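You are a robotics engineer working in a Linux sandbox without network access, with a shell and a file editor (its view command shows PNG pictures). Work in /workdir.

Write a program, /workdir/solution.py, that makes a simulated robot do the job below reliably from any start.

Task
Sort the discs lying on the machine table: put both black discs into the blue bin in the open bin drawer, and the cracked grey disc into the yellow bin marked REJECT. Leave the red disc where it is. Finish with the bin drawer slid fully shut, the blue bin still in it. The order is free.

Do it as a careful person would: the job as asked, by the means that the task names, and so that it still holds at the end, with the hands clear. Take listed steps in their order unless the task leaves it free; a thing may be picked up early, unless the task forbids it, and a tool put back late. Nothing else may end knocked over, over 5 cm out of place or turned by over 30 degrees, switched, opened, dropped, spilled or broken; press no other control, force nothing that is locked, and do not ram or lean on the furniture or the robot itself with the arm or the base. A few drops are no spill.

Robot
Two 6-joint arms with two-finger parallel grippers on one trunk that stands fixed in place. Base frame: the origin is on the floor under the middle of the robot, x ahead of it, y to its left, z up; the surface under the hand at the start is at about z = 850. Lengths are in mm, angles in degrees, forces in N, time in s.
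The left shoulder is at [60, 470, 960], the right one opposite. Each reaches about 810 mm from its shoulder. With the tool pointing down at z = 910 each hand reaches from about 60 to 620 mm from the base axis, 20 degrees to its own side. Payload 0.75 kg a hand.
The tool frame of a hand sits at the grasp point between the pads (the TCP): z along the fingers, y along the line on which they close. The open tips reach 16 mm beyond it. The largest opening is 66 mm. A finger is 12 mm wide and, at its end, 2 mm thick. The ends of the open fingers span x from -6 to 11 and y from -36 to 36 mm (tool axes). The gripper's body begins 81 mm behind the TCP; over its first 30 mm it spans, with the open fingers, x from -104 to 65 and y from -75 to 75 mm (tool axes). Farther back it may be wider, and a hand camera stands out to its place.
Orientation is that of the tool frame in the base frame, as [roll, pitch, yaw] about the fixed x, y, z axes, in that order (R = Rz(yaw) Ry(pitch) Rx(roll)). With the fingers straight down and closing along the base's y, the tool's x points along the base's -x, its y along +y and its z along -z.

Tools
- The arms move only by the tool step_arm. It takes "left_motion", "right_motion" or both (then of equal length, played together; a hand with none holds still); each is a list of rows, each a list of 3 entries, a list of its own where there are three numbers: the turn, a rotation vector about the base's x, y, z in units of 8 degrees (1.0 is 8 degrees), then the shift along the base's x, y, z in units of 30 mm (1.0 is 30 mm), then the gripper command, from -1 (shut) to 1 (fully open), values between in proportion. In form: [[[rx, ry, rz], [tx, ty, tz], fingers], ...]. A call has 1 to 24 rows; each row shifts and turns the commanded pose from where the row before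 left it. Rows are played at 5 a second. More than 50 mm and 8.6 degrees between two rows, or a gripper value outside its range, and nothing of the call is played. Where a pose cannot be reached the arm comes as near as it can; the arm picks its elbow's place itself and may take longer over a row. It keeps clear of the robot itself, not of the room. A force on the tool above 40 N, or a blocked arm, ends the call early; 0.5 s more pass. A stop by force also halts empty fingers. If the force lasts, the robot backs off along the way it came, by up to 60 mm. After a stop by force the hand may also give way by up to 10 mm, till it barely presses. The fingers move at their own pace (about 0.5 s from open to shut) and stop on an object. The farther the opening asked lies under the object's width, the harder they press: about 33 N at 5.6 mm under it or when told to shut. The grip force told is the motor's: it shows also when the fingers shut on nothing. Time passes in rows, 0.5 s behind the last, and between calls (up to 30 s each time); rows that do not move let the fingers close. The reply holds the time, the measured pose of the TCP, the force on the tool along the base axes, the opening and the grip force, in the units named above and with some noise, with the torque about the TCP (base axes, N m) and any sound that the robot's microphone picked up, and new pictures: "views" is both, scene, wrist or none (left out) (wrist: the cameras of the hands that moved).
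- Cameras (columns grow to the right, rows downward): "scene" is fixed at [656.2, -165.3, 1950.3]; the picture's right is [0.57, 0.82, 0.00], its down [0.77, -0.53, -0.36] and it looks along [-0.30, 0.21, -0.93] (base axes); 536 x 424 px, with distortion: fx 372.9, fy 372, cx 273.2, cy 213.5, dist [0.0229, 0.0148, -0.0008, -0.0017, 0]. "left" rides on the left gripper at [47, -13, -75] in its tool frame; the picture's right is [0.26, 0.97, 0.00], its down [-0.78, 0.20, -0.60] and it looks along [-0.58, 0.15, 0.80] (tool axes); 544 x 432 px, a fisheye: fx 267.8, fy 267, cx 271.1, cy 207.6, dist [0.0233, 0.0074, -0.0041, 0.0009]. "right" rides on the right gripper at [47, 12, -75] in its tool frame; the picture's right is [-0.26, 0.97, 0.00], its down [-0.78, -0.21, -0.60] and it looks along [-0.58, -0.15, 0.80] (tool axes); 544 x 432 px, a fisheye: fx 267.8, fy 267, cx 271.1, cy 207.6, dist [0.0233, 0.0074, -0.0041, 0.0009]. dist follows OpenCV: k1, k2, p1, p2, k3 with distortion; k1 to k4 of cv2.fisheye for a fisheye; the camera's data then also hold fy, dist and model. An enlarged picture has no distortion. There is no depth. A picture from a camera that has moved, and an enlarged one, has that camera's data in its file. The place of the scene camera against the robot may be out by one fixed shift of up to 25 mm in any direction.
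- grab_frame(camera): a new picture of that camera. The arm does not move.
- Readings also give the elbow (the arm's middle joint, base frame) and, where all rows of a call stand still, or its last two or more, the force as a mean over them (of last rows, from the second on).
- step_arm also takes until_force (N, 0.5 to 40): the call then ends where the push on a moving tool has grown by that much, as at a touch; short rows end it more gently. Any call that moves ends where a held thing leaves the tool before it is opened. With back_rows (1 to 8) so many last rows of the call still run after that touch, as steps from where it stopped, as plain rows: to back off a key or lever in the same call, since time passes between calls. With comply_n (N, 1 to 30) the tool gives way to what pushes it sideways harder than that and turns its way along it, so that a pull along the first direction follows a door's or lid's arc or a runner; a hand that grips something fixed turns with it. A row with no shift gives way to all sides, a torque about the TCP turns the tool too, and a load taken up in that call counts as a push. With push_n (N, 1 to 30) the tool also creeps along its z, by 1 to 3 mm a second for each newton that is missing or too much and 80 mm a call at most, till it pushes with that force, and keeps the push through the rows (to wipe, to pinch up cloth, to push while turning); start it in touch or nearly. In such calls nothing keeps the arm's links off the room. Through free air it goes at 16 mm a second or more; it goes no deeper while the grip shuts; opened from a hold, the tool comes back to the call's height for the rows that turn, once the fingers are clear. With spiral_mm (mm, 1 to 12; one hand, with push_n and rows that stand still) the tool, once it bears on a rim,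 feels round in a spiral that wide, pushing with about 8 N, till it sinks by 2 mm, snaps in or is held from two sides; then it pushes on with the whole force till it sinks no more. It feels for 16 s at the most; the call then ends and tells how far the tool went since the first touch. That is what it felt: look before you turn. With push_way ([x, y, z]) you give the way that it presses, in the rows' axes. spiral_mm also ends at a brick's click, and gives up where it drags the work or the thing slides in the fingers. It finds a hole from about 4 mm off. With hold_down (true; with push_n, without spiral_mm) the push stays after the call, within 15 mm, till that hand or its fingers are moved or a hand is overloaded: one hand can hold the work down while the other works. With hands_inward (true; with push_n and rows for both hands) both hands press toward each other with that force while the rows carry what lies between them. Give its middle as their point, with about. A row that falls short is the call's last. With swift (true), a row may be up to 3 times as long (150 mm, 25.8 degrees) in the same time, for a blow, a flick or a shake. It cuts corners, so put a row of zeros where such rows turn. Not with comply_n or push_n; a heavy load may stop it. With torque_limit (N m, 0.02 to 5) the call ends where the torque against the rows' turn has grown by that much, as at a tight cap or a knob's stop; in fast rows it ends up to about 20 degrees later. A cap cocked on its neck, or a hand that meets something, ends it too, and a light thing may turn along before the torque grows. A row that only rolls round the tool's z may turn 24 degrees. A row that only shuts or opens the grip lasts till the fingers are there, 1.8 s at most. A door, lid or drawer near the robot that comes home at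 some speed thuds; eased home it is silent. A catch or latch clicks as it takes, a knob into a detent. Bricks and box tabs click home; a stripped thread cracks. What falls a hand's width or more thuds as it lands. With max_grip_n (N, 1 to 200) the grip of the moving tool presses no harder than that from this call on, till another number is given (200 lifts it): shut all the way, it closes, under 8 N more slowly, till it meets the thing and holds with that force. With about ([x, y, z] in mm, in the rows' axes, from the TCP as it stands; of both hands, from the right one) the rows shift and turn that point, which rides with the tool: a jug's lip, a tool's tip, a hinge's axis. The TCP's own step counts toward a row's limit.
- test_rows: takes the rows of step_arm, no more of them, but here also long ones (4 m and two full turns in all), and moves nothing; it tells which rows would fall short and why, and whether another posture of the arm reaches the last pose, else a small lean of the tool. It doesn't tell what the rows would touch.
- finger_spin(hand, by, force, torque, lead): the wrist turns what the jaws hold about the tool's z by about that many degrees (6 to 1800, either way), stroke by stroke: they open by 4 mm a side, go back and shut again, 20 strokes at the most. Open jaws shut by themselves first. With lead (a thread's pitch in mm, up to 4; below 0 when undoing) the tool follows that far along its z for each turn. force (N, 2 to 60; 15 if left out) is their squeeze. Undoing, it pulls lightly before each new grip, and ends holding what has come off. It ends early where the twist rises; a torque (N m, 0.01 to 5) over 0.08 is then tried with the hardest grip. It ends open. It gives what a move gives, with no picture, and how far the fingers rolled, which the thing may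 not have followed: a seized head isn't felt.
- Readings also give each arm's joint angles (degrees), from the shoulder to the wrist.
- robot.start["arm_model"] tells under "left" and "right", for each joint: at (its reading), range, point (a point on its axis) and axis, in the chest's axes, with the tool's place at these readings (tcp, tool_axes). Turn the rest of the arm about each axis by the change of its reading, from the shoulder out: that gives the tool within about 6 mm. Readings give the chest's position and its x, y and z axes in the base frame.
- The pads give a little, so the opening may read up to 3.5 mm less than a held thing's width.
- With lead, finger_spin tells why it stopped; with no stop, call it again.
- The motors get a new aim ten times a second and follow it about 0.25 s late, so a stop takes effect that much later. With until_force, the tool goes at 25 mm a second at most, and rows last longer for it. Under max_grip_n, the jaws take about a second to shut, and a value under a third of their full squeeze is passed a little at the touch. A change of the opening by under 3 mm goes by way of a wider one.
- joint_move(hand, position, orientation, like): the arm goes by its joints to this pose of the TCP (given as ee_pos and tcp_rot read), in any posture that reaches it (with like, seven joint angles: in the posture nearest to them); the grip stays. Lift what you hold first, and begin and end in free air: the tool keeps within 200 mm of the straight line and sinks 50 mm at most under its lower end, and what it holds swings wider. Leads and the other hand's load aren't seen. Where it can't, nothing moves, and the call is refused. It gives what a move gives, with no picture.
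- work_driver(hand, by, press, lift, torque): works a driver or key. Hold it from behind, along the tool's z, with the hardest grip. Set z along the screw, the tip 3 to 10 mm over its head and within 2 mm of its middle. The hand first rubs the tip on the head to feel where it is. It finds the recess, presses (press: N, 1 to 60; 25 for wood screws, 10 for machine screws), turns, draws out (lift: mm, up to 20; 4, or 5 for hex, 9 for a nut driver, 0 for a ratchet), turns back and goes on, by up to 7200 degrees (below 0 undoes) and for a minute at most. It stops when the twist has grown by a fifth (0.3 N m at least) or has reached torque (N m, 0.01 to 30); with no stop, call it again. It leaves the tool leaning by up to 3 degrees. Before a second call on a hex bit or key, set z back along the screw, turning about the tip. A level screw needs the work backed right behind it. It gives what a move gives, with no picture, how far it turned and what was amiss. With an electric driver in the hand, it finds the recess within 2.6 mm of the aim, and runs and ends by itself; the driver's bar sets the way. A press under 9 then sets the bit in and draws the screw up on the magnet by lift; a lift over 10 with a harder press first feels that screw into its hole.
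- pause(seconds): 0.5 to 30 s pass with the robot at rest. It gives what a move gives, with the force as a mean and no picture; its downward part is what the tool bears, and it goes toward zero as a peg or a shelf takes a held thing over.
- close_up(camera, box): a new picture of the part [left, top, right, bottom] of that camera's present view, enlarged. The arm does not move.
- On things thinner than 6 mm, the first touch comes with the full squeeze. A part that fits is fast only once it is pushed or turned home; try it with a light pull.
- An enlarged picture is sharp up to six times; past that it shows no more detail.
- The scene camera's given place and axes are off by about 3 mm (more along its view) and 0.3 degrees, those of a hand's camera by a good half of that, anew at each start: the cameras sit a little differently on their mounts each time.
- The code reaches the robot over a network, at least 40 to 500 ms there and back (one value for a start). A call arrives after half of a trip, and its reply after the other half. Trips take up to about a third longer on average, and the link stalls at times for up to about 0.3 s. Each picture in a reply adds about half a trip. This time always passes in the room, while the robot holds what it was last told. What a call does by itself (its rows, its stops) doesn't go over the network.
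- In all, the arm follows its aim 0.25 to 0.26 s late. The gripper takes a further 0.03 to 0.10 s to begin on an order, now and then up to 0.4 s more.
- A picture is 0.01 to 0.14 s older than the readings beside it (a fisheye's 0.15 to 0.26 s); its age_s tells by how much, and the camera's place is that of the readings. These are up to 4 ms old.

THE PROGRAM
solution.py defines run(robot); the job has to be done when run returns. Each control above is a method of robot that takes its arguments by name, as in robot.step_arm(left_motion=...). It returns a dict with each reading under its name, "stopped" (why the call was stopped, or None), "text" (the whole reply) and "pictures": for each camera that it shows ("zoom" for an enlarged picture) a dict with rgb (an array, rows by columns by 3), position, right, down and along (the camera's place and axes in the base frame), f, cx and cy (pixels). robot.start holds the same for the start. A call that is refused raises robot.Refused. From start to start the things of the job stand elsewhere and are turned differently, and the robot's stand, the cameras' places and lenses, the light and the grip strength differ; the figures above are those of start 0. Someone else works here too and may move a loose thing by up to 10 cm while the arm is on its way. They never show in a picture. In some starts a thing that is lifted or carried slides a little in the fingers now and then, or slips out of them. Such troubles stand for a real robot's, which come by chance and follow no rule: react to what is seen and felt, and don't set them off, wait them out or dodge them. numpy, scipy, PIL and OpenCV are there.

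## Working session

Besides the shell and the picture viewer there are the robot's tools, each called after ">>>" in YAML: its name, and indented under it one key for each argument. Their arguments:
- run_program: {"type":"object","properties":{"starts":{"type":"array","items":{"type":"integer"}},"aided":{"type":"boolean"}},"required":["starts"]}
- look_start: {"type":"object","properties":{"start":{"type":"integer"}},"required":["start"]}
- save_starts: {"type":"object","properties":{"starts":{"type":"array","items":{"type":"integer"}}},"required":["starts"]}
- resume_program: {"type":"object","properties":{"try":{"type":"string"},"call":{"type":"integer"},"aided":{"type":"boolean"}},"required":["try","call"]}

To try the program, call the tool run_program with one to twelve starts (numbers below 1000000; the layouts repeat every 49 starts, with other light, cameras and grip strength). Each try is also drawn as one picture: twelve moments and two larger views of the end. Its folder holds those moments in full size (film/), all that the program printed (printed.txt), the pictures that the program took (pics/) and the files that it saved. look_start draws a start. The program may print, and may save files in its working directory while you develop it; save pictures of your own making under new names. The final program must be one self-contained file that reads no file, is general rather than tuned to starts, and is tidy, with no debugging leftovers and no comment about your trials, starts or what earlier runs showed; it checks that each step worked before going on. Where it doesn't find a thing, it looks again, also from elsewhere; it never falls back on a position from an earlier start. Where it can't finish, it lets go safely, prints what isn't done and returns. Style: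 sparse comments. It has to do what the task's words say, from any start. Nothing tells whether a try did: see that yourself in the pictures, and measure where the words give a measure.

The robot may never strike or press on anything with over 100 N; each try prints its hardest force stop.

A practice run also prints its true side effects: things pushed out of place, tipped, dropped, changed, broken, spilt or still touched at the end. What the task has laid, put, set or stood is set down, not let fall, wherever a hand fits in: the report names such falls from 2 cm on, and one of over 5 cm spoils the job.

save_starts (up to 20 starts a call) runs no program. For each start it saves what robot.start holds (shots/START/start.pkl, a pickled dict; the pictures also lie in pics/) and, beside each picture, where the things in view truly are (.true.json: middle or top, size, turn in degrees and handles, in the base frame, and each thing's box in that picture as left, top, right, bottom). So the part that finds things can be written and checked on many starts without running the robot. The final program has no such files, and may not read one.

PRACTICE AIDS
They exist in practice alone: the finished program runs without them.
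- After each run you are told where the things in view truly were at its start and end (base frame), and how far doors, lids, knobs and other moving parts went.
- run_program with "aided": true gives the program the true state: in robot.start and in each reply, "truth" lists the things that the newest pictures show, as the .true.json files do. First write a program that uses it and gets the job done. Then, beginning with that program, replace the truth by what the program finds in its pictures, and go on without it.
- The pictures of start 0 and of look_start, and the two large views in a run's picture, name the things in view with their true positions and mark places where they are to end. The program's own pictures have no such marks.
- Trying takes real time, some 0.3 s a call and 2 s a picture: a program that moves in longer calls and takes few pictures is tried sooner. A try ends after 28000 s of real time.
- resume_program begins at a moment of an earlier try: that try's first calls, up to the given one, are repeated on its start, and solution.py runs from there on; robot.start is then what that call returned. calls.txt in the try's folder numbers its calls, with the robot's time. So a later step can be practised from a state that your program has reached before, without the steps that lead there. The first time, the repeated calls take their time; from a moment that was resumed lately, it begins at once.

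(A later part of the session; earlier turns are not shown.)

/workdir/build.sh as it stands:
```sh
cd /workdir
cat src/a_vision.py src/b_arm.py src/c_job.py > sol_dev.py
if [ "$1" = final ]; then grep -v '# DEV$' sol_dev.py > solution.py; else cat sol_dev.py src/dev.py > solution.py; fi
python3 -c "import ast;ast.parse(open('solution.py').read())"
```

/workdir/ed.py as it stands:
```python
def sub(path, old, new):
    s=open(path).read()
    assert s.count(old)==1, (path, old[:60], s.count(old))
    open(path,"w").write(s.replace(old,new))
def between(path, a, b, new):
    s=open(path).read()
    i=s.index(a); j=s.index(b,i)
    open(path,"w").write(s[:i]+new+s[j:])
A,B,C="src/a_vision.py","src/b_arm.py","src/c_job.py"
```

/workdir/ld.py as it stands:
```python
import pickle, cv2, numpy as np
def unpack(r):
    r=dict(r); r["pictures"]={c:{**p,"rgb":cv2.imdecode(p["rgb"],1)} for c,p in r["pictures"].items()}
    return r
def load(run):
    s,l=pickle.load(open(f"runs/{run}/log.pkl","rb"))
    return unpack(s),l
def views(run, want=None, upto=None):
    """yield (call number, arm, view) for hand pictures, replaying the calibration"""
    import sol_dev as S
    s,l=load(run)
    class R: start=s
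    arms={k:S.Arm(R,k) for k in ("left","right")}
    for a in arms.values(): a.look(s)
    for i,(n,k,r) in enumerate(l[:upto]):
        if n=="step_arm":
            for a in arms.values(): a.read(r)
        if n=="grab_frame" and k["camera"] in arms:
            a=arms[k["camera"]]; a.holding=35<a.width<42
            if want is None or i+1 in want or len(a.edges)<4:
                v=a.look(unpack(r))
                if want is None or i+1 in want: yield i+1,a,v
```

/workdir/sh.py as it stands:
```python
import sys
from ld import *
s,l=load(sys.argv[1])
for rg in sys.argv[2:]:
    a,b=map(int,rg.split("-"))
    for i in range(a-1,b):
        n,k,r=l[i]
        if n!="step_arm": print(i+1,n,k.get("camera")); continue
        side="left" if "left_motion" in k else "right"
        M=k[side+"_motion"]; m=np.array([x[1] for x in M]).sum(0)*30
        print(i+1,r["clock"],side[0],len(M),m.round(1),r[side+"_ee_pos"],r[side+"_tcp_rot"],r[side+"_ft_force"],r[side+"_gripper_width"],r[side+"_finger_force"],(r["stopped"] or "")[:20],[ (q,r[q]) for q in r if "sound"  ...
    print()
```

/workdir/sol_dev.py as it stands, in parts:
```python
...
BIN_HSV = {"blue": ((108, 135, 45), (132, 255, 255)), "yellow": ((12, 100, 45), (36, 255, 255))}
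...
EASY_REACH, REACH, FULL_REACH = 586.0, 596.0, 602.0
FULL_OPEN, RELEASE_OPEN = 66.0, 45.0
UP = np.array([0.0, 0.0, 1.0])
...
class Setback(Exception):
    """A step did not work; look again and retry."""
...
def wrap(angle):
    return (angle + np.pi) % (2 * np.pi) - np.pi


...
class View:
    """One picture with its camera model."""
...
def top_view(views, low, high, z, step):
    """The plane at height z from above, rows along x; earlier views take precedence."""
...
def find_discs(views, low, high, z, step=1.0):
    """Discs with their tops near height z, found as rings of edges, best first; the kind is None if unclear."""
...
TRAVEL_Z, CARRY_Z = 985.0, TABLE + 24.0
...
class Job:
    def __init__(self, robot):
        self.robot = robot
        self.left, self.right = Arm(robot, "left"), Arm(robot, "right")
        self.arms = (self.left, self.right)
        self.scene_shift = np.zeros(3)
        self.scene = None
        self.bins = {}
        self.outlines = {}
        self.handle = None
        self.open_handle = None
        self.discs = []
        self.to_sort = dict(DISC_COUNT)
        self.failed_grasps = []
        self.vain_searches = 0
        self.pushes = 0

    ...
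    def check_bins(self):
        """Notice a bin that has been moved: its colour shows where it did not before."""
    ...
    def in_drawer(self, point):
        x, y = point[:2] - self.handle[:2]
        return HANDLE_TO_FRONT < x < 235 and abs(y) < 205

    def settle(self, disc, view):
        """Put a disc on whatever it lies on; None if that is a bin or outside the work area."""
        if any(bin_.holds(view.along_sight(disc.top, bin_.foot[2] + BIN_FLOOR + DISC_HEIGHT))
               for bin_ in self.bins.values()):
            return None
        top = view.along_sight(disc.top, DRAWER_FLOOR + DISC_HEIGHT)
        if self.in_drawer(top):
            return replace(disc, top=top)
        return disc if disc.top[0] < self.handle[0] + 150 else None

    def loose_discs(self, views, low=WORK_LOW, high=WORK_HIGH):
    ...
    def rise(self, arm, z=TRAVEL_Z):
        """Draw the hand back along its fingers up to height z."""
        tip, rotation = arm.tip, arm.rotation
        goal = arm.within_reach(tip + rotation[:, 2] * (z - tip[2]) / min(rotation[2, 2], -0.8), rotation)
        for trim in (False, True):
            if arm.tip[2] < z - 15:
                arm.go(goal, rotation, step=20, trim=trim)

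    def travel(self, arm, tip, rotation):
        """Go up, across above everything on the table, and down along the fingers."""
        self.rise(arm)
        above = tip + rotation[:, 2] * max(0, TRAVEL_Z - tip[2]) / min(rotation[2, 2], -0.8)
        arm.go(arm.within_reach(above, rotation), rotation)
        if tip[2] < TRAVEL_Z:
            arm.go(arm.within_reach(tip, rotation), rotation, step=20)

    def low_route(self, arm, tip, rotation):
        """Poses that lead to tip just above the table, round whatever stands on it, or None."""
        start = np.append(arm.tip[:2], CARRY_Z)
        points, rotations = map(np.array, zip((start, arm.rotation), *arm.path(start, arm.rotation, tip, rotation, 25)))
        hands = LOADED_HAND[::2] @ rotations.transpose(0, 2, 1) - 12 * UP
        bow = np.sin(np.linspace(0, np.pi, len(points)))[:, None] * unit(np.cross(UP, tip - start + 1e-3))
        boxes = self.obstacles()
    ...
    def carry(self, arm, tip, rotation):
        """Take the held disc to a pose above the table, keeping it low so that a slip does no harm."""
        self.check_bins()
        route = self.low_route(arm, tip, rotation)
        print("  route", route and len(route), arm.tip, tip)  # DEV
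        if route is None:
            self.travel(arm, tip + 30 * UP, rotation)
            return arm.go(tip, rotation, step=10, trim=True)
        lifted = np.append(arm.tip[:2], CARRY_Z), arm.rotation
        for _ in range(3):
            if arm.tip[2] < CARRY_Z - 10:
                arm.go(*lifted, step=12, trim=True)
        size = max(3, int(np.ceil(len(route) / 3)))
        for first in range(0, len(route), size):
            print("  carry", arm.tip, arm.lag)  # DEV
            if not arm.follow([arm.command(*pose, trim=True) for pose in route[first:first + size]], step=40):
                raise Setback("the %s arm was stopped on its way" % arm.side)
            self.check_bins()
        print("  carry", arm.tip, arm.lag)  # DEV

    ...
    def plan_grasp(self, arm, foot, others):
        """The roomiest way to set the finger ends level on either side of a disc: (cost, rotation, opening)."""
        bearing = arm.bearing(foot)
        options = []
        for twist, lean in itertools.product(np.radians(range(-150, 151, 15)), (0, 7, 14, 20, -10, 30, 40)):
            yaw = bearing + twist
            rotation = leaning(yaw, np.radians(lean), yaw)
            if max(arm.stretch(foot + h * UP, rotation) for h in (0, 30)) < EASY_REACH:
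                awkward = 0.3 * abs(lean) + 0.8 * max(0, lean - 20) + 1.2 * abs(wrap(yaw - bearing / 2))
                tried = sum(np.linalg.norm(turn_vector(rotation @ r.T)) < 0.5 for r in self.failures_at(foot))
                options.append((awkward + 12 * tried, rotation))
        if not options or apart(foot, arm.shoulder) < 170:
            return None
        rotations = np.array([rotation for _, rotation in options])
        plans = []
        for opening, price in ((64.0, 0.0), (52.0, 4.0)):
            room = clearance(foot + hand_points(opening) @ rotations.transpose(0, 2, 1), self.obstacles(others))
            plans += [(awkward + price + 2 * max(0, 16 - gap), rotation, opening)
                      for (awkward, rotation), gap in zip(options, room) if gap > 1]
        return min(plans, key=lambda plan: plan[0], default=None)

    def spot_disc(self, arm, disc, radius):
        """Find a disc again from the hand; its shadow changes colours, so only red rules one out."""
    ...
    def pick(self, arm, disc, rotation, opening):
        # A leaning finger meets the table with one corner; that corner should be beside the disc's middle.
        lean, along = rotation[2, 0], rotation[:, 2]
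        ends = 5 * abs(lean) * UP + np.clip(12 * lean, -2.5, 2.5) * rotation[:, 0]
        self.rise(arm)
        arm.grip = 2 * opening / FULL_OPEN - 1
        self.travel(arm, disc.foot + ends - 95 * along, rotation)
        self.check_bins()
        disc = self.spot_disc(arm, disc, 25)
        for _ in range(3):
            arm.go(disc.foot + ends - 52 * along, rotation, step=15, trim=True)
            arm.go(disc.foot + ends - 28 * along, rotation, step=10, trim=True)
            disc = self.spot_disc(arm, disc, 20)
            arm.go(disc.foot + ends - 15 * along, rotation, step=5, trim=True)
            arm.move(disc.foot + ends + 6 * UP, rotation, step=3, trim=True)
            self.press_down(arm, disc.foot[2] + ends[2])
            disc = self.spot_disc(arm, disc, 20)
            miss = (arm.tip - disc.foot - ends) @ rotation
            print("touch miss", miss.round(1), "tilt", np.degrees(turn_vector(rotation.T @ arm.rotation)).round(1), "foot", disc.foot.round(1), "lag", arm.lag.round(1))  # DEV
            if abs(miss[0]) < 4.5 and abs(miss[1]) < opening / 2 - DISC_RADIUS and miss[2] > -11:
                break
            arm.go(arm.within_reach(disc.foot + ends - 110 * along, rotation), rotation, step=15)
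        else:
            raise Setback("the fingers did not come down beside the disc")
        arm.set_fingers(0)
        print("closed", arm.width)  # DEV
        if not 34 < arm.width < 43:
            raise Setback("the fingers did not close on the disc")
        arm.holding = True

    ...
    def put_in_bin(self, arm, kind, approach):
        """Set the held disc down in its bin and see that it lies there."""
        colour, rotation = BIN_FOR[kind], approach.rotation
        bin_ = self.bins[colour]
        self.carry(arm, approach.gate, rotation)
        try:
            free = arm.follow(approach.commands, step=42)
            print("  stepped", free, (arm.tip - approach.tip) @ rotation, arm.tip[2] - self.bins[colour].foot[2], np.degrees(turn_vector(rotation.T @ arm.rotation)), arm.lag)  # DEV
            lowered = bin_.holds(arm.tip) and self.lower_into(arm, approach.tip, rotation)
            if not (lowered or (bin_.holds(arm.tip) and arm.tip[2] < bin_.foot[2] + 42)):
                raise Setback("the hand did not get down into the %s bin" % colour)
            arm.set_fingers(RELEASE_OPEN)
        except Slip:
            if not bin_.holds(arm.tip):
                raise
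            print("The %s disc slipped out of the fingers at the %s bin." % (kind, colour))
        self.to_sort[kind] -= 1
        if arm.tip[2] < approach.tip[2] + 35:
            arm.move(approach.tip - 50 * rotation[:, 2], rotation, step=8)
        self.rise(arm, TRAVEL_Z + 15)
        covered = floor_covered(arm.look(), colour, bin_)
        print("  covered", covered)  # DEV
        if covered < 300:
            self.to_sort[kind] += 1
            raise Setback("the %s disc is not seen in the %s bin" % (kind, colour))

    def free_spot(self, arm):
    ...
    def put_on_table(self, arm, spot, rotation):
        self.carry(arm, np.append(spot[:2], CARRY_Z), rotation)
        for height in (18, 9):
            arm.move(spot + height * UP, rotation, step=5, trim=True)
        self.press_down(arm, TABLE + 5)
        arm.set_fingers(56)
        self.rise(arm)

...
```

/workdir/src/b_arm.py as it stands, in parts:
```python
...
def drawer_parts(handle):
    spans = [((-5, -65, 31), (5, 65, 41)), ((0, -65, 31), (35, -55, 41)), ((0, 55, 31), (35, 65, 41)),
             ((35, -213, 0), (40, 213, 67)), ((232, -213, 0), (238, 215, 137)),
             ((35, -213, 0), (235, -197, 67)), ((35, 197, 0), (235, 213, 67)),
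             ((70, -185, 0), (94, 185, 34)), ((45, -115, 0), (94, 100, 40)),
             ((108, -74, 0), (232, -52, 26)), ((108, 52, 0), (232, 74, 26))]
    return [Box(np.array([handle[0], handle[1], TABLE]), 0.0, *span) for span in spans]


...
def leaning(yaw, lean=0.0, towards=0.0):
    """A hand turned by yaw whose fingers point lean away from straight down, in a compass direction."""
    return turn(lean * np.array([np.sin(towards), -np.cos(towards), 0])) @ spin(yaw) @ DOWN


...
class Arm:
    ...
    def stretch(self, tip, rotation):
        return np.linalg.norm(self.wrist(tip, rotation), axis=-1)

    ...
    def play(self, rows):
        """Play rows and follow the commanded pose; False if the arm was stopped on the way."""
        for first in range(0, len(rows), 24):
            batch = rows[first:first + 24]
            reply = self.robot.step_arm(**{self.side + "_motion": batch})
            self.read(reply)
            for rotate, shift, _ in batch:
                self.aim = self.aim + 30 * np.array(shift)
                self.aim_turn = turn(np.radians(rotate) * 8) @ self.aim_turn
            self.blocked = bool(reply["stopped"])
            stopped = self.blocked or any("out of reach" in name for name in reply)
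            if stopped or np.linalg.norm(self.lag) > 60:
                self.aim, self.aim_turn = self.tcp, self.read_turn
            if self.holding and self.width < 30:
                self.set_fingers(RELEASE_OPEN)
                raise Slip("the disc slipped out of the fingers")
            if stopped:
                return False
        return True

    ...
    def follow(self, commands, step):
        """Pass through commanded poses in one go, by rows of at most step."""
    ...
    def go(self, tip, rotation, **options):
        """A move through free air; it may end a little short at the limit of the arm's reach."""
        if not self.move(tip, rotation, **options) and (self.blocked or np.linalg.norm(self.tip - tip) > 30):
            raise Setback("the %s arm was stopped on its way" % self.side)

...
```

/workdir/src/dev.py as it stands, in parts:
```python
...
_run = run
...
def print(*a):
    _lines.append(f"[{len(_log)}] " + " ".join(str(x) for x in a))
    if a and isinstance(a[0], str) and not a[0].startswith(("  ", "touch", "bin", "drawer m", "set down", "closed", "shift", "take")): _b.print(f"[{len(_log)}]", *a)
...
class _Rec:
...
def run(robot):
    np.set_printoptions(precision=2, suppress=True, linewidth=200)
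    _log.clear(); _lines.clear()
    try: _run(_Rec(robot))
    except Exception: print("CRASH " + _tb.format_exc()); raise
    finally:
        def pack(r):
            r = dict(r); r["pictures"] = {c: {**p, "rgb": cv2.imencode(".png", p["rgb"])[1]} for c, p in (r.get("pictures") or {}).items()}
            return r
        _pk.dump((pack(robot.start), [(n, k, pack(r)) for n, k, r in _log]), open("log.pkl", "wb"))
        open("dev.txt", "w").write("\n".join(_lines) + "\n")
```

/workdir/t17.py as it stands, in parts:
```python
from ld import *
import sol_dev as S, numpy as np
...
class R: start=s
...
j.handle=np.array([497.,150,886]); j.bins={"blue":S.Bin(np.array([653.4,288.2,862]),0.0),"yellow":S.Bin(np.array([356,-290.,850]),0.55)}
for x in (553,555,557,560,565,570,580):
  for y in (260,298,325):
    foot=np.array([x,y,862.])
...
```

```bash
cd /workdir && python3 sh.py 014_start56 177-181; python3 sh.py 014_start57 213-216;  python3 sh.py 014_start58 116-119; ls runs/010_start1 runs/009_start30; grep -l "held thing" runs/*/dev.txt; for r in $(grep -l "held thing" runs/00*/dev.txt runs/010*/dev.txt); do echo $r; grep -E "take|held thing|slipped|covered|Done|Not done|survey" $r | cut -c1-330; done
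```

```text
177 330.8 l 4 [38.5 70.9 -3.8] [483.0, 342.8, 899.5] [169.5, 2.3, 88.5] [-11.9, 3.6, -2.6] 38.7 28.1  []
178 grab_frame scene
179 332.9 l 9 [168.4   1.    5. ] [514.3, 339.3, 966.9] [173.2, 1.6, 88.1] [14.6, -4.9, 0.8] 0.0 22.3 stopped in row 5 (le []
180 335.1 l 2 [0. 0. 0.] [509.9, 340.7, 966.7] [173.2, 1.3, 88.0] [2.5, -1.3, 2.3] 45.0 0.0  []
181 336.4 l 2 [-10.    2.7  33.9] [499.9, 343.5, 997.0] [173.0, 1.4, 88.0] [1.2, -0.3, -8.1] 45.0 0.0  []

213 362.9 l 2 [ 0.  -0.  17.9] [474.3, -24.5, 874.0] [-179.5, 29.3, 160.8] [-11.6, 17.0, -3.8] 38.7 33.4  []
214 363.9 l 2 [ 1.  -2.1 13.8] [474.9, -25.5, 878.9] [-179.4, 29.3, 160.7] [-6.1, 10.4, -6.1] 38.7 32.8  []
215 365.6 l 6 [-48.8 133.3   9.6] [445.5, 52.5, 897.8] [172.6, 26.4, 144.7] [-12.3, 16.4, -1.5] 0.0 25.8 stopped in row 6 (le []
216 367.7 l 2 [0. 0. 0.] [445.8, 51.0, 897.5] [172.6, 26.4, 144.8] [2.7, -4.8, 3.2] 44.7 0.1  []

116 208.0 l 3 [ 0.   0.  24.2] [335.2, 256.1, 871.4] [177.4, -1.6, 154.9] [1.0, 0.9, -9.8] 39.2 21.9  []
117 209.1 l 2 [ 5.3 -4.2 18.6] [340.8, 250.9, 889.4] [178.0, 0.9, 154.8] [0.1, 0.9, -9.4] 39.2 21.9  []
118 210.7 l 4 [49.8 20.1  0.5] [377.7, 261.6, 899.3] [177.3, 4.6, 137.9] [7.5, -3.8, -0.8] 0.0 18.0 stopped in row 4 (le []
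119 212.0 l 2 [0. 0. 0.] [375.9, 262.4, 898.1] [177.3, 4.4, 138.0] [5.2, -3.3, -2.7] 44.9 0.1  []

runs/009_start30:
calls.txt
dev.txt
film.png
log.pkl
printed.txt
solution.py

runs/010_start1:
calls.txt
film.png
printed.txt
solution.py
runs/009_start1/dev.txt
runs/009_start30/dev.txt
runs/014_start51/dev.txt
runs/014_start56/dev.txt
runs/014_start57/dev.txt
runs/014_start58/dev.txt
runs/009_start1/dev.txt
[20]   survey [541. 255. 886.] {'blue': Bin([703.3 391.  862. ] -0.1 m0.98), 'yellow': Bin([477.6 -32.2 850. ] -83.3 m0.99)} [red([405. 596. 855.] 0.94), black([342. 241. 855.] 0.92), black([474. 394. 855.] 0.87), grey([451. 161. 855.] 0.84)]
[26]   survey [545. 256. 886.] {'blue': Bin([706.1 391.3 862. ] -0.4 m0.98), 'yellow': Bin([480.9 -31.2 850. ] -83.3 m0.99)} [red([409. 597. 855.] 0.94), black([345. 242. 855.] 0.93), black([477. 395. 855.] 0.88), grey([454. 162. 855.] 0.85)]
[26] take left black [345. 242.] direct
[50] STOP stopped in row 1 (left hand): the held thing left the tool; the commanded pose is now the measured one
[50] Looking again: the disc slipped out of the fingers
[57]   survey [545. 256. 886.] {'blue': Bin([706.1 391.3 862. ] -0.3 m0.98), 'yellow': Bin([480.9 -31.2 850. ] -83.3 m0.99)} [red([409. 597. 855.] 0.94), black([477. 395. 855.] 0.88), grey([454. 162. 855.] 0.85), black([344. 246. 855.] 0.85)]
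[57] take left black [344. 246.] direct
[84] STOP stopped in row 1 (left hand): the held thing left the tool; the commanded pose is now the measured one
[84] Looking again: the disc slipped out of the fingers
[92]   survey [545. 256. 886.] {'blue': Bin([706.1 391.3 862. ] -0.4 m0.98), 'yellow': Bin([480.9 -31.2 850. ] -83.3 m0.99)} [red([409. 597. 855.] 0.94), black([477. 395. 855.] 0.87), grey([454. 162. 855.] 0.86)]
[92] take left black [477. 395.] direct
[129]   covered 1716
[137]   survey [545. 256. 886.] {'blue': Bin([706.2 391.4 862. ] -0.3 m0.98), 'yellow': Bin([480.9 -31.2 850. ] -83.3 m0.99)} [red([409. 597. 855.] 0.94), grey([454. 162. 855.] 0.85)]
[137] take left grey [454. 162.] direct
[176]   covered 1389
[184]   survey [545. 256. 886.] {'blue': Bin([706.2 391.4 862. ] -0.3 m0.98), 'yellow': Bin([477.9 -30.1 850. ] -81.6 m0.99)} [red([409. 597. 855.] 0.94)]
[224]   survey [545. 256. 886.] {'blue': Bin([706.1 391.4 862. ] -0.4 m0.98), 'yellow': Bin([477.9 -30.1 850. ] -81.6 m0.99)} [red([409. 597. 855.] 0.94)]
[264]   survey [545. 256. 886.] {'blue': Bin([706.1 391.4 862. ] -0.3 m0.98), 'yellow': Bin([477.9 -30.1 850. ] -81.5 m0.99)} [red([409. 597. 855.] 0.94)]
[299]   survey [714. 256. 886.] {'blue': Bin([876.2 391.8 862. ] -0.3 m0.89), 'yellow': Bin([477.9 -30.1 850. ] -81.6 m0.99)} [red([409. 597. 855.] 0.94)]
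[299] Not done: 1 black disc(s) not in the blue bin
runs/009_start30/dev.txt
[20]   survey [563. 193. 886.] {'blue': Bin([725.2 329.3 862. ] -0.3 m0.98), 'yellow': Bin([ 533.2 -281.4  850. ] 156.2 m0.97)} [red([426. 360. 855.] 0.96), black([330. 227. 855.] 0.95), black([426. -21. 855.] 0.91), grey([510. -99. 855.] 0.75)]
[26]   survey [548. 198. 886.] {'blue': Bin([709.5 333.  862. ] -0.3 m0.99), 'yellow': Bin([ 518.6 -274.3  850. ] 156.1 m0.97)} [red([412. 364. 855.] 0.96), black([316. 232. 855.] 0.94), black([412. -15. 855.] 0.89), grey([495. -93. 855.] 0.74)]
[26] take right grey [495. -93.] direct
[65]   covered 1251
[73]   survey [548. 198. 886.] {'blue': Bin([709.4 332.9 862. ] -0.3 m0.99), 'yellow': Bin([ 517.7 -276.1  850. ] 155.5 m0.97)} [red([412. 364. 855.] 0.95), black([317. 232. 855.] 0.94), black([412. -15. 855.] 0.89)]
[73] take left black [317. 232.] direct
[102] Looking again: the disc slipped out of the fingers
[103] STOP stopped in row 1 (left hand): the held thing left the tool; the commanded pose is now the measured one
[112]   survey [548. 198. 886.] {'blue': Bin([709.4 332.1 862. ] -0.5 m0.99), 'yellow': Bin([ 517.7 -276.1  850. ] 155.4 m0.97)} [red([412. 364. 855.] 0.96), black([412. -15. 855.] 0.89)]
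[112] take left black [412. -15.] direct
[134] STOP stopped in row 14 (left hand): the held thing left the tool; the commanded pose is now the measured one
[134] Looking again: the disc slipped out of the fingers
[142]   survey [548. 198. 886.] {'blue': Bin([709.4 332.1 862. ] -0.4 m0.98), 'yellow': Bin([ 517.7 -276.1  850. ] 155.5 m0.97)} [red([412. 364. 855.] 0.96), black([604. 224. 867.] 0.67)]
[148]   survey [548. 198. 886.] {'blue': Bin([709.4 332.1 862. ] -0.5 m0.99), 'yellow': Bin([ 517.7 -276.1  850. ] 155.5 m0.97)} [red([412. 364. 855.] 0.95), black([604. 224. 867.] 0.68)]
[154]   survey [548. 198. 886.] {'blue': Bin([709.4 332.1 862. ] -0.5 m0.99), 'yellow': Bin([ 517.7 -276.1  850. ] 155.4 m0.97)} [red([412. 364. 855.] 0.95), black([ 514. -282.  858.] 0.92), black([604. 224. 867.] 0.67)]
[185]   survey [716. 197. 886.] {'blue': Bin([875.8 332.2 862. ] 1.1 m0.98), 'yellow': Bin([ 517.8 -276.   850. ] 155.5 m0.97)} [red([412. 364. 855.] 0.95)]
[185] Not done: 2 black disc(s) not in the blue bingrep: runs/010*/dev.txt: No such file or directory
```

```bash
cd /workdir && tail -30 runs/010_start1/solution.py | cut -c1-220; cat runs/010_start1/printed.txt | cut -c1-250 | head -40; head -5 runs/010_start1/calls.txt; sed -n 155,168p runs/014_start51/calls.txt | cut -c1-150
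```

```text
    job.persist(job.calibrate, 3)
    job.persist(job.sort_next, 18)
    shut = job.persist(job.shut_drawer, 5)
    undone = ["%d %s disc(s) not in the %s bin" % (count, kind, BIN_FOR[kind])
              for kind, count in job.to_sort.items() if count]
    if not shut:
        undone.append("the drawer is not seen fully shut")
    elif not job.in_drawer(job.bins["blue"].foot):
        undone.append("the blue bin is not in the drawer")
    print("Not done: " + "; ".join(undone) if undone else "Done: the discs are sorted and the drawer is shut.")


def run(robot):
    import pickle
    print(sorted(robot.start.keys()))
    if "arm_model" not in robot.start:
        print("no arm model"); return
    job = Job(robot)
    for arm in job.arms:
        arm.look()
    job.calibrate()
    job.survey()
    disc = min((d for d in job.discs if d.kind == "black"), key=lambda d: d.top[0])
    others = [d for d in job.discs if d is not disc]
    _, rotation, opening = job.plan_grasp(job.left, disc.foot, others)
    job.pick(job.left, disc, rotation, opening)
    job.left.nudge([10, 0, -15], 3)
    job.press_down(job.left, TABLE + 5)
    job.left.set_fingers(56)
    job.rise(job.left)
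['arm_model', 'chest axes', 'chest position', 'clock', 'heard', "left joints allow a turn about the tool's z of", 'left_ee_pos', 'left_elbow', 'left_finger_force', 'left_ft_force', 'left_gripper_width', 'left_joint angles', 'left_moment', 'left_tcp_r
  survey [541. 255. 886.] {'blue': Bin(foot=array([703.24841171, 390.93904905, 862.        ]), yaw=np.float64(-0.0029015832217953452), match=np.float64(0.9809897014055314)), 'yellow': Bin(foot=array([477.58682699, -32.17764243, 850.        ]), yaw=np
shift 5 [ 2.50155854  1.0187331  -2.12145146] [array([-0. , -0.2,  0.5, -0.8,  2.3]), array([-0.5, -0. , -1.5, -1.3,  2.3])]
  survey [544. 255. 886.] {'blue': Bin(foot=array([705.51270995, 390.56819437, 862.        ]), yaw=np.float64(-0.006977928280061274), match=np.float64(0.9812101807832865)), 'yellow': Bin(foot=array([480.42515487, -31.62890815, 850.        ]), yaw=np.
  spot [Disc(kind='black', top=array([339.78540337, 251.82151038, 852.21870249]), score=np.float64(0.8046154920871591))]
  spot [Disc(kind='black', top=array([339.90515233, 252.10044014, 853.33504761]), score=np.float64(0.8296679665088227))]
  spot [Disc(kind='black', top=array([339.73991215, 252.04215701, 855.04361426]), score=np.float64(0.8053680265669754))]
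touch miss [-0.4 -0.  -0.2] tilt [-0.  -0.3 -0.4] foot [339.7 252.  850. ] lag [ 0.4 -1.  -8.4]
closed 38.7
1 3.0 s step_arm
2 4.3 s step_arm
3 4.7 s grab_frame
4 8.4 s step_arm
5 9.5 s step_arm
155 288.1 s step_arm
156 288.2 s grab_frame
157 290.5 s step_arm
158 291.7 s step_arm
159 292.9 s step_arm
160 294.0 s step_arm
161 294.1 s grab_frame
162 300.0 s step_arm
163 301.6 s step_arm
164 301.7 s grab_frame
165 301.9 s close_up
166 302.0 s close_up
167 302.1 s close_up
168 303.1 s close_up
```

```bash
cd /workdir && cp -r src src_v10 && python3 - <<'E'
from ed import *
# roomier choice of grasps, with a tight fit as the last resort
sub(C,'''        for twist, lean in itertools.product(np.radians(range(-150, 151, 15)), (0, 7, 14, 20, -10, 30, 40)):
            yaw = bearing + twist
            rotation = leaning(yaw, np.radians(lean), yaw)
            if max(arm.stretch(foot + h * UP, rotation) for h in (0, 30)) < EASY_REACH:
''','''        for yaw, lean in itertools.product(np.radians(range(-165, 181, 15)), (0, 3, 7, 14, 20, -10, 30, 40)):
            rotation = leaning(yaw, np.radians(lean), yaw)
            if (abs(wrap(yaw - bearing)) < np.radians(152)
                    and max(arm.stretch(foot + h * UP, rotation) for h in (0, 30)) < EASY_REACH):
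''')
sub(C,'''            plans += [(awkward + price + 2 * max(0, 16 - gap), rotation, opening)
                      for (awkward, rotation), gap in zip(options, room) if gap > 1]
''','''            plans += [(awkward + price + np.interp(gap, [-8, 0, 1, 16], [200, 130, 30, 0]), rotation, opening)
                      for (awkward, rotation), gap in zip(options, room) if gap > -8]
''')
sub(C,'''        """The roomiest way to set the finger ends level on either side of a disc: (cost, rotation, opening)."""
''','''        """The roomiest way to set the finger ends level on either side of a disc: (cost, rotation, opening).

        A fit so tight that the tapered fingers have to slide along a wall is the last resort."""
''')
# carrying: say whether there was a low way
sub(C,'''        """Take the held disc to a pose above the table, keeping it low so that a slip does no harm."""
''','''        """Take the held disc to a pose just above the table, low all the way; False if there is no such way."""
''')
sub(C,'''            self.travel(arm, tip + 30 * UP, rotation)
            return arm.go(tip, rotation, step=10, trim=True)
''','''            return False
''')
sub(C,'''        print("  carry", arm.tip, arm.lag)  # DEV

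''','''        print("  carry", arm.tip, arm.lag)  # DEV
        return True

''')
sub(C,'''        self.carry(arm, approach.gate, rotation)
        try:
            free = arm.follow(approach.commands, step=42)
''','''        commands, already_covered = approach.commands, 0
        if not self.carry(arm, approach.gate, rotation):
            self.travel(arm, approach.tip - 110 * rotation[:, 2], rotation)
            commands = commands[-2:]
        try:
            free = arm.follow(commands, step=42)
''')
sub(C,'''            print("The %s disc slipped out of the fingers at the %s bin." % (kind, colour))
''','''            print("The %s disc slipped out of the fingers at the %s bin." % (kind, colour))
            already_covered = self.covered[colour]
''')
sub(C,'''        if covered < 300:
            self.to_sort[kind] += 1
            raise Setback("the %s disc is not seen in the %s bin" % (kind, colour))
''','''        if covered < already_covered + 300:
            self.to_sort[kind] += 1
            raise Setback("the %s disc is not seen in the %s bin" % (kind, colour))
        self.covered[colour] = covered
''')
sub(C,'''        self.outlines = {}
''','''        self.outlines = {}
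        self.covered = dict.fromkeys(BIN_HSV, 0)
''')
sub(C,'''        self.carry(arm, np.append(spot[:2], CARRY_Z), rotation)
''','''        if not self.carry(arm, np.append(spot[:2], CARRY_Z), rotation):
            self.travel(arm, spot + 50 * UP, rotation)
''')
sub(B,'''((70, -185, 0), (94, 185, 34)), ((45, -115, 0), (94, 100, 40)),''','''((70, -185, 0), (94, 185, 24)), ((74, -165, 0), (92, 165, 34)), ((45, -115, 0), (94, 100, 40)),''')
sub("src/dev.py",'''    try: _run(_Rec(robot))
''','''    rec = _Rec(robot)
    if "left" not in (robot.start.get("pictures") or {}) or "right" not in robot.start["pictures"]:
        rec.start = {**robot.start, "pictures": {c: robot.grab_frame(camera=c)["pictures"][c] for c in ("left", "right")}}
    try: _run(rec)
''')
sub("src/dev.py","pack(robot.start)","pack(rec.start)")
E
bash build.sh && python3 t17.py; grep -h "survey" runs/01[1-4]*/dev.txt | grep -oE "(black|grey)\(\[[^]]*\] 0\.[56][0-9] s[0-9.]+\)" | sort | uniq -c
```

```text
553 260 176.0 [ 0.3  -0.17 -0.94] [-0.81  0.47 -0.34] 52.0 -4.1
553 298 147.7 [ 0.  0. -1.] [-1.  0.  0.] 52.0 -1.5
553 325 182.7 [ 0.  0. -1.] [-1.  0.  0.] 64.0 -6.0
555 260 168.0 [ 0.    0.05 -1.  ] [-0.   -1.   -0.05] 64.0 -4.0
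555 298 147.7 [ 0.  0. -1.] [-1.  0.  0.] 52.0 -1.5
555 325 166.7 [ 0.  0. -1.] [-0.  1.  0.] 64.0 -4.0
557 260 167.7 [ 0.    0.05 -1.  ] [-0.   -1.   -0.05] 64.0 -4.0
557 298 147.7 [ 0.  0. -1.] [-1.  0.  0.] 52.0 -1.5
557 325 159.4 [-0.04  0.17 -0.98] [-0.25  0.95  0.17] 64.0 -2.9
560 260 164.5 [ 0.  0. -1.] [-0.26 -0.97  0.  ] 64.0 -3.7
560 298 147.7 [ 0.  0. -1.] [-1.  0.  0.] 52.0 -1.5
560 325 166.3 [-0.04  0.17 -0.98] [-0.25  0.95  0.17] 64.0 -3.6
565 260 167.1 [ 0.  0. -1.] [ 0.26 -0.97  0.  ] 64.0 -4.0
565 298 164.3 [ 0.34  0.   -0.94] [-0.94  0.   -0.34] 52.0 -2.8
565 325 163.2 [-0.06  0.23 -0.97] [ 0.25 -0.94 -0.24] 64.0 -3.0
570 260 166.3 [ 0.  0. -1.] [-0.26  0.97  0.  ] 64.0 -4.0
570 298 163.9 [ 0.03  0.05 -1.  ] [-0.5  -0.86 -0.05] 64.0 -3.6
570 325 161.9 [-0.04  0.17 -0.98] [-0.25  0.95  0.17] 64.0 -3.1
580 260 144.9 [-0.   -0.17 -0.98] [-0.   -0.98  0.17] 64.0 -1.1
580 298 141.5 [ 0.  0. -1.] [-0.  1.  0.] 64.0 -1.1
580 325 155.2 [ 0.06  0.23 -0.97] [-0.25 -0.94 -0.24] 64.0 -2.2
      2 black([555. 298. 867.] 0.69 s0.22)
      1 black([555. 300. 867.] 0.69 s0.22)
      1 grey([ 330. -260.  855.] 0.58 s0.78)
      1 grey([ 347. -266.  855.] 0.60 s0.78)
      1 grey([380.   6. 855.] 0.57 s0.66)
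      1 grey([397.   8. 855.] 0.57 s0.66)
      3 grey([467.  44. 855.] 0.66 s0.80)
      1 grey([467.  44. 855.] 0.66 s0.81)
      1 grey([485.  30. 855.] 0.68 s0.82)
      1 grey([574. 286. 867.] 0.62 s0.93)
      1 grey([736. 278. 867.] 0.64 s0.80)
      1 grey([739. 287. 867.] 0.61 s0.74)
      1 grey([739. 298. 867.] 0.63 s0.84)
      1 grey([742. 279. 867.] 0.57 s0.92)
      1 grey([772. 101. 867.] 0.55 s1.33)
```

```bash
cd /workdir && python3 - <<'E'
from ed import *
sub(C,"np.interp(gap, [-8, 0, 1, 16], [200, 130, 30, 0])","np.interp(gap, [-2, 0, 1, 16], [150, 130, 30, 0])")
sub(C,"if gap > -8]","if gap > -2]")
sub(C,'''        if self.in_drawer(top):
            return replace(disc, top=top)
''','''        if self.in_drawer(top):
            # Only black discs pass over the drawer, and the cable loops in it look like grey ones.
            return replace(disc, top=top) if disc.kind == "black" else None
''')
E
bash build.sh && sed -i 's/for y in (260,298,325)/for y in (270,280,290,298,310)/' t17.py && python3 t17.py
```

```text
553 270 None
553 280 None
553 290 134.2 [ 0.  0. -1.] [-1.  0.  0.] 52.0 0.0
553 298 149.6 [ 0.  0. -1.] [-1.  0.  0.] 52.0 -1.5
553 310 None
555 270 None
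555 280 None
555 290 134.2 [ 0.  0. -1.] [-1.  0.  0.] 52.0 0.0
555 298 149.6 [ 0.  0. -1.] [-1.  0.  0.] 52.0 -1.5
555 310 None
557 270 None
557 280 None
557 290 134.2 [ 0.  0. -1.] [-1.  0.  0.] 52.0 0.0
557 298 149.6 [ 0.  0. -1.] [-1.  0.  0.] 52.0 -1.5
557 310 None
560 270 None
560 280 None
560 290 141.0 [ 0.05  0.   -1.  ] [-1.    0.   -0.05] 52.0 -0.6
560 298 149.6 [ 0.  0. -1.] [-1.  0.  0.] 52.0 -1.5
560 310 None
565 270 None
565 280 None
565 290 180.5 [ 0.64  0.   -0.77] [-0.77  0.   -0.64] 52.0 -1.8
565 298 180.5 [ 0.64  0.   -0.77] [-0.77  0.   -0.64] 52.0 -1.8
565 310 None
570 270 None
570 280 None
570 290 None
570 298 None
570 310 None
580 270 143.3 [ 0.  0. -1.] [-0. -1.  0.] 64.0 -1.1
580 280 142.9 [ 0.  0. -1.] [-0.  1.  0.] 64.0 -1.1
580 290 142.9 [ 0.  0. -1.] [-0.  1.  0.] 64.0 -1.1
580 298 142.9 [ 0.  0. -1.] [-0.  1.  0.] 64.0 -1.1
580 310 144.7 [ 0.  0. -1.] [-0.  1.  0.] 64.0 -1.3
```

>>> resume_program:
  try: "014_start51"
  call: 163

```text
start 51: the program ran to its end; ended at 501 s after 128 calls; force stops 1, the hardest at 40 N; side effects: stock black was dropped, not set down; black disc was let fall 10 cm into its place; picture: runs/015_start51/film.png
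truly, at the start (base frame, mm): black disc middle [440.0, -7.0, 852.0], turned -177.0 degrees; blue bin middle [663.0, 287.0, 902.0], turned -90.0 degrees; black disc middle [468.0, 282.0, 852.0], turned -167.0 degrees; grey disc middle [302.0, -3.0, 852.0], turned -78.0 degrees; parts bin middle [366.0, -202.0, 889.0], turned -65.0 degrees; bin drawer middle [649.0, 150.0, 884.0], slid to 170.0 (shut 0.0, open 170.0); red disc middle [362.0, 434.0, 852.0], turned -90.0 degrees
truly, at the end (base frame, mm): black disc middle [728.0, 306.0, 871.0], turned 98.0 degrees; blue bin middle [831.0, 287.0, 902.0], turned -90.0 degrees; black disc middle [841.0, 291.0, 867.0], turned 113.0 degrees; grey disc middle [351.0, -292.0, 855.0], turned -161.0 degrees; parts bin middle [357.0, -293.0, 889.0], turned -59.0 degrees; bin drawer middle [819.0, 150.0, 884.0], slid to -0.0 (shut 0.0, open 170.0); red disc middle [362.0, 434.0, 852.0], turned -90.0 degrees
truly, parts that move: bin drawer slides from 0 (shut) to 170 (open) mm: 170 at the start, 0 to 170 on the way, -0 at the end; suction pen button slides from 0 (shut) to 3 (open) mm: -0 at the start, -0 to -0 on the way, -0 at the end; top machine drawer slides from 0 (shut) to 360 (open) mm: 0 at the start, 0 to 0 on the way, 0 at the end; upper locking lever turns from 0 (shut) to 42 (open) degrees: -0 at the start, -0 to -0 on the way, -0 at the end; lower locking lever turns from 0 (shut) to 36 (open) degrees: 0 at the start, 0 to 0 on the way, 0 at the end; second cupboard door turns from 0 (shut) to 110 (open) degrees: 0 at the start, 0 to 0 on the way, 0 at the end
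[116] STOP stopped in row 1 (left hand): the force on the tool passed its limit at 40 N (the readings are from after the stop); the commanded pose is now the mea
[126] Not done: 2 black disc(s) not in the blue bin
```

```bash
cd /workdir && grep -E "survey|choices|shift|take" runs/015_start51/dev.txt | cut -c1-330; python3 - <<'E'
from ld import *
import sol_dev as S, numpy as np
np.set_printoptions(precision=2,suppress=True,linewidth=200)
s,l=load("015_start51")
for i,(n,k,r) in enumerate(l[:30]):
    if n=="close_up":
        v=S.View(next(iter(unpack(r)["pictures"].values())))
        print(i+1,k["box"],[(d.kind,d.top.round(0),round(d.score,2),round(d.shade,2)) for d in S.find_discs([v],(520,200),(640,380),855.)])
E
```

```text
[20]   survey [503. 134. 886.] {'blue': Bin([661.6 270.1 862. ] 0.4 m0.99), 'yellow': Bin([ 362.4 -305.1  850. ] 31.9 m0.96)} [red([366. 414. 855.] 0.94 s0.60), grey([307. -19. 855.] 0.85 s0.48), black([559. 289. 867.] 0.70 s0.16)]
[20] shift 4 [-4.08 16.09  4.01] [array([-0.2, -0.2, -0.5,  1. , -1.1]), array([ 0.2, -0.1, -2. ,  1.1, -2.3])]
[26]   survey [498. 150. 886.] {'blue': Bin([657.6 286.8 862. ] 0.4 m0.99), 'yellow': Bin([ 357.3 -290.6  850. ] 31.7 m0.97)} [red([361. 431. 855.] 0.94 s0.60), grey([301.  -3. 855.] 0.84 s0.49), black([555. 305. 867.] 0.72 s0.20)]
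[26]   choices [(65, 'left', 'grey', array([301.,  -3.]), array([ 0.,  0., -1.]), 64.0, False), (5, 'right', 'grey', array([301.,  -3.]), array([ 0.,  0., -1.]), 64.0, True)]
[26] take right grey [301.  -3.] direct
[83]   survey [498. 150. 886.] {'blue': Bin([657.6 286.8 862. ] 0.4 m0.99), 'yellow': Bin([ 357.2 -290.6  850. ] 31.7 m0.97)} [red([361. 431. 855.] 0.94 s0.60), black([555. 305. 867.] 0.72 s0.19)]
[83]   choices []
[89]   survey [498. 150. 886.] {'blue': Bin([657.6 286.8 862. ] 0.3 m0.99), 'yellow': Bin([ 357.3 -290.6  850. ] 31.7 m0.97)} [red([361. 431. 855.] 0.95 s0.60), black([555. 305. 867.] 0.72 s0.19)]
[89]   choices []
[95]   survey [498. 150. 886.] {'blue': Bin([657.6 286.8 862. ] 0.4 m0.99), 'yellow': Bin([ 357.2 -290.6  850. ] 31.7 m0.97)} [red([361. 431. 855.] 0.94 s0.60), black([555. 305. 867.] 0.72 s0.20)]
[126]   survey [667. 150. 886.] {'blue': Bin([824.6 286.8 862. ] 0.7 m0.99), 'yellow': Bin([ 357.2 -290.6  850. ] 31.7 m0.97)} [red([361. 431. 855.] 0.94 s0.60), black([724. 303. 867.] 0.68 s0.10)]
16 [84, 98, 271, 269] []
17 [182, 148, 373, 337] [('black', array([558., 291., 855.]), np.float64(0.7), np.float32(0.16)), (None, array([579., 216., 855.]), np.float64(0.49), np.float32(1.11))]
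18 [289, 203, 486, 414] [('black', array([558., 290., 855.]), np.float64(0.71), np.float32(0.18)), (None, array([573., 219., 855.]), np.float64(0.46), np.float32(1.38)), (None, array([578., 317., 855.]), np.float64(0.42), np.float32(0.97))]
19 [265, 291, 387, 423] [('black', array([559., 291., 855.]), np.float64(0.72), np.float32(0.21)), (None, array([577., 217., 855.]), np.float64(0.49), np.float32(1.18))]
20 [152, 112, 259, 216] []
22 [80, 97, 267, 268] []
23 [177, 147, 367, 335] [('black', array([558., 290., 855.]), np.float64(0.7), np.float32(0.17)), (None, array([578., 217., 855.]), np.float64(0.49), np.float32(1.14)), (None, array([580., 257., 855.]), np.float64(0.43), np.float32(1.72))]
24 [283, 202, 479, 412] [('black', array([558., 290., 855.]), np.float64(0.71), np.float32(0.17)), (None, array([578., 217., 855.]), np.float64(0.45), np.float32(1.15))]
25 [266, 291, 387, 423] [('black', array([559., 291., 855.]), np.float64(0.72), np.float32(0.21)), (None, array([578., 216., 855.]), np.float64(0.51), np.float32(1.14))]
26 [152, 112, 259, 216] []
```

```bash
cd /workdir && python3 - <<'E'
from ed import *
sub(C,'''        for yaw, lean in itertools.product(np.radians(range(-165, 181, 15)), (0, 3, 7, 14, 20, -10, 30, 40)):
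            rotation = leaning(yaw, np.radians(lean), yaw)
''','''        leans = [(lean, 0) for lean in (0, 3, 7, 14, 20, -10, 30, 40)]
        if self.in_drawer(foot):
            leans += itertools.product((5, 9), (-90, -65, 65, 90))
        for yaw, (lean, side) in itertools.product(np.radians(range(-165, 181, 15)), leans):
            rotation = leaning(yaw, np.radians(lean), yaw + np.radians(side))
''')
E
bash build.sh && sed -i 's/for y in (270,280,290,298,310)/for y in (260,270,280,290,298,305,310)/; s/for x in (553,555,557,560,565,570,580)/for x in (555,560,570)/' t17.py && python3 t17.py
```

```text
555 260 None
555 270 None
555 280 155.2 [ 0.   -0.16 -0.99] [-1. -0. -0.] 52.0 -1.8
555 290 134.2 [ 0.  0. -1.] [-1.  0.  0.] 52.0 0.0
555 298 140.7 [ 0.    0.09 -1.  ] [-1.  0. -0.] 52.0 -0.5
555 305 146.9 [ 0.    0.16 -0.99] [-1.  0. -0.] 52.0 -1.0
555 310 None
560 260 None
560 270 None
560 280 None
560 290 141.0 [ 0.05  0.   -1.  ] [-1.    0.   -0.05] 52.0 -0.6
560 298 149.6 [ 0.  0. -1.] [-1.  0.  0.] 52.0 -1.5
560 305 None
560 310 None
570 260 None
570 270 None
570 280 None
570 290 None
570 298 None
570 305 None
570 310 None
```

>>> resume_program:
  try: "014_start51"
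  call: 163

```text
start 51: the program ran to its end; ended at 939 s after 341 calls; force stops 0; side effects: stock black was dropped, not set down; black disc was let fall 10 cm into its place; picture: runs/016_start51/film.png
truly, at the start (base frame, mm): black disc middle [440.0, -7.0, 852.0], turned -177.0 degrees; blue bin middle [663.0, 287.0, 902.0], turned -90.0 degrees; black disc middle [468.0, 282.0, 852.0], turned -167.0 degrees; grey disc middle [302.0, -3.0, 852.0], turned -78.0 degrees; parts bin middle [366.0, -202.0, 889.0], turned -65.0 degrees; bin drawer middle [649.0, 150.0, 884.0], slid to 170.0 (shut 0.0, open 170.0); red disc middle [362.0, 434.0, 852.0], turned -90.0 degrees
truly, at the end (base frame, mm): black disc middle [728.0, 306.0, 871.0], turned 98.0 degrees; blue bin middle [831.0, 287.0, 902.0], turned -90.0 degrees; black disc middle [841.0, 291.0, 867.0], turned 113.0 degrees; grey disc middle [355.0, -299.0, 855.0], turned 15.0 degrees; parts bin middle [357.0, -293.0, 889.0], turned -59.0 degrees; bin drawer middle [819.0, 150.0, 884.0], slid to -0.0 (shut 0.0, open 170.0); red disc middle [362.0, 434.0, 852.0], turned -90.0 degrees
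truly, parts that move: bin drawer slides from 0 (shut) to 170 (open) mm: 170 at the start, 0 to 170 on the way, -0 at the end; suction pen button slides from 0 (shut) to 3 (open) mm: -0 at the start, -0 to -0 on the way, -0 at the end; top machine drawer slides from 0 (shut) to 360 (open) mm: 0 at the start, 0 to 0 on the way, 0 at the end; second cupboard door turns from 0 (shut) to 110 (open) degrees: 0 at the start, 0 to 0 on the way, 0 at the end; upper locking lever turns from 0 (shut) to 42 (open) degrees: -0 at the start, -0 to -0 on the way, -0 at the end; lower locking lever turns from 0 (shut) to 36 (open) degrees: 0 at the start, 0 to 0 on the way, 0 at the end
[104] Looking again: the black disc is not seen where it was
[131] Looking again: the black disc is not seen where it was
[157] Looking again: the black disc is not seen where it was
[183] Looking again: the black disc is not seen where it was
[217] Looking again: the black disc is not seen where it was
[339] Not done: 2 black disc(s) not in the blue bin
```

```bash
cd /workdir && grep -E "spot|take|Look|touch" runs/016_start51/dev.txt | cut -c1-230 | tail -22; python3 - <<'E'
from ld import *
import sol_dev as S, numpy as np, cv2
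np.set_printoptions(precision=2,suppress=True,linewidth=200)
ims=[]
for i,a,v in views("016_start51",want={104,131,157}):
    print(i,a.tip,v.position,[(d.kind,d.top.round(0),round(d.score,2)) for d in S.find_discs([v],(500,250),(610,360),867.)])
    im,kn,_=S.top_view([v],(500,250),(610,360),867.,0.255)
    im[~kn]*=0.4
    ims.append(np.hstack([v.rgb,im.astype(np.uint8)[:432]]))
cv2.imwrite("v/s51b.png",np.vstack(ims[:2])[...,::-1])
E
```

```text
[26] take right grey [301.  -2.] direct
[43]   spot [grey([299.   2. 857.] 0.45 s0.77)]
[47]   spot [grey([299.   1. 856.] 0.76 s0.69)]
[59]   spot [grey([298.   1. 856.] 0.87 s0.56)]
[59] touch miss [-0.   1.   1.3] tilt [-0.2 -0.6  0. ] foot [298.5   1.1 851.2] lag [-0.2  0.7 -3.9]
[87] take left black [554.21 305.99] direct
[104]   spot [black([563. 308. 866.] 0.33 s0.44)]
[104] Looking again: the black disc is not seen where it was
[114] take left black [554.21 305.99] direct
[131]   spot [black([562. 307. 867.] 0.33 s0.43)]
[131] Looking again: the black disc is not seen where it was
[141] take left black [554.21 305.99] direct
[157]   spot [black([562. 307. 868.] 0.31 s0.43)]
[157] Looking again: the black disc is not seen where it was
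[167] take left black [554.21 305.99] direct
[183]   spot [black([561. 307. 869.] 0.32 s0.45)]
[183] Looking again: the black disc is not seen where it was
[192] take left black [554.21 305.99] direct
[217]   spot [black([562. 307. 868.] 0.33 s0.45)]
[217] Looking again: the black disc is not seen where it was
104 [539.78 288.42 941.68] [ 483.66  277.53 1027.63] [('grey', array([562., 307., 867.]), np.float64(0.43))]
131 [540.77 288.81 944.39] [ 483.92  277.5  1029.81] [('black', array([562., 307., 867.]), np.float64(0.46))]
157 [540.75 290.3  941.99] [ 484.82  278.61 1027.69] [('black', array([562., 307., 867.]), np.float64(0.43))]
```

View /workdir/v/s51b.png

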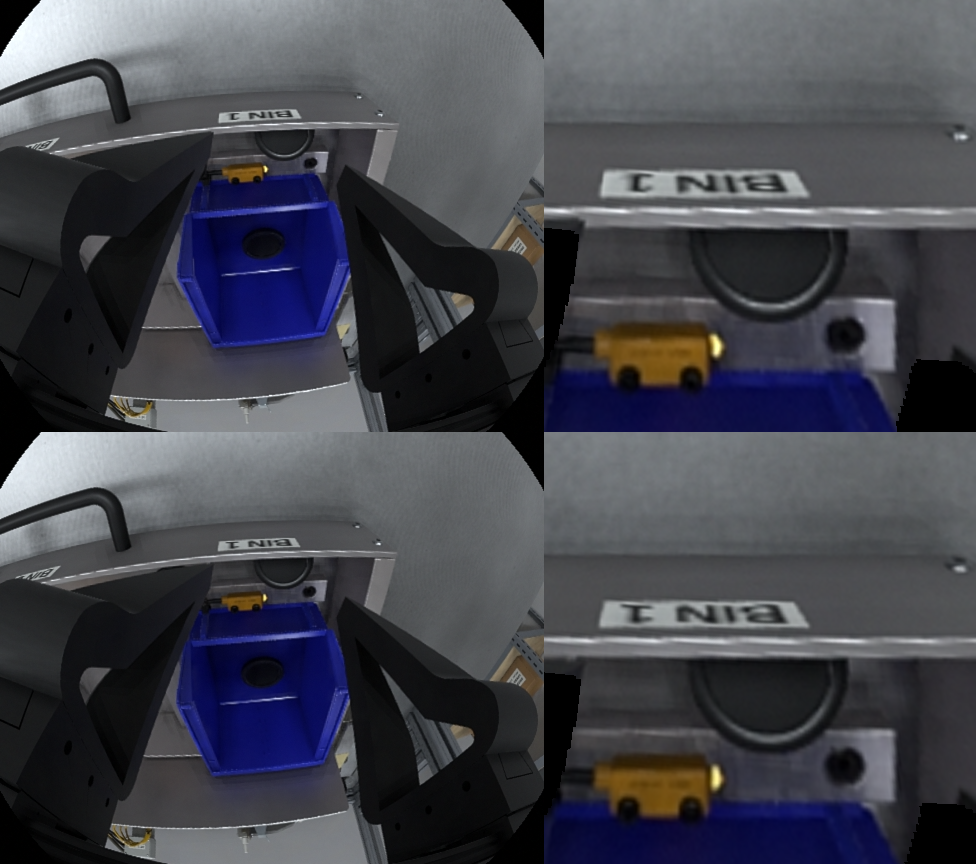

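```bash
cd /workdir && python3 - <<'E'
from ed import *
sub(C,'''        self.rise(arm)
        arm.grip = 2 * opening / FULL_OPEN - 1
        self.travel(arm, disc.foot + ends - 95 * along, rotation)
        self.check_bins()
        disc = self.spot_disc(arm, disc, 25)
        for _ in range(3):
''','''        self.rise(arm)
        arm.grip = 2 * opening / FULL_OPEN - 1
        # The drawer's front hides a disc behind it, unless the camera is straight above.
        screened = self.in_drawer(disc.top)
        self.travel(arm, disc.foot + ends - 95 * along - screened * 40 * rotation[:, 0], rotation)
        self.check_bins()
        disc = self.spot_disc(arm, disc, 25)
        if screened:
            for height in (95, 75):
                arm.go(disc.foot + ends - height * along, rotation, step=10, trim=True)
        for _ in range(3):
''')
sub(C,'''            disc = self.spot_disc(arm, disc, 20)
            arm.go(disc.foot + ends - 15''','''            disc = disc if screened else self.spot_disc(arm, disc, 20)
            arm.go(disc.foot + ends - 15''')
sub(C,'''            disc = self.spot_disc(arm, disc, 20)
            miss''','''            disc = disc if screened else self.spot_disc(arm, disc, 20)
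            miss''')
E
bash build.sh
```

```text
(no output)
```

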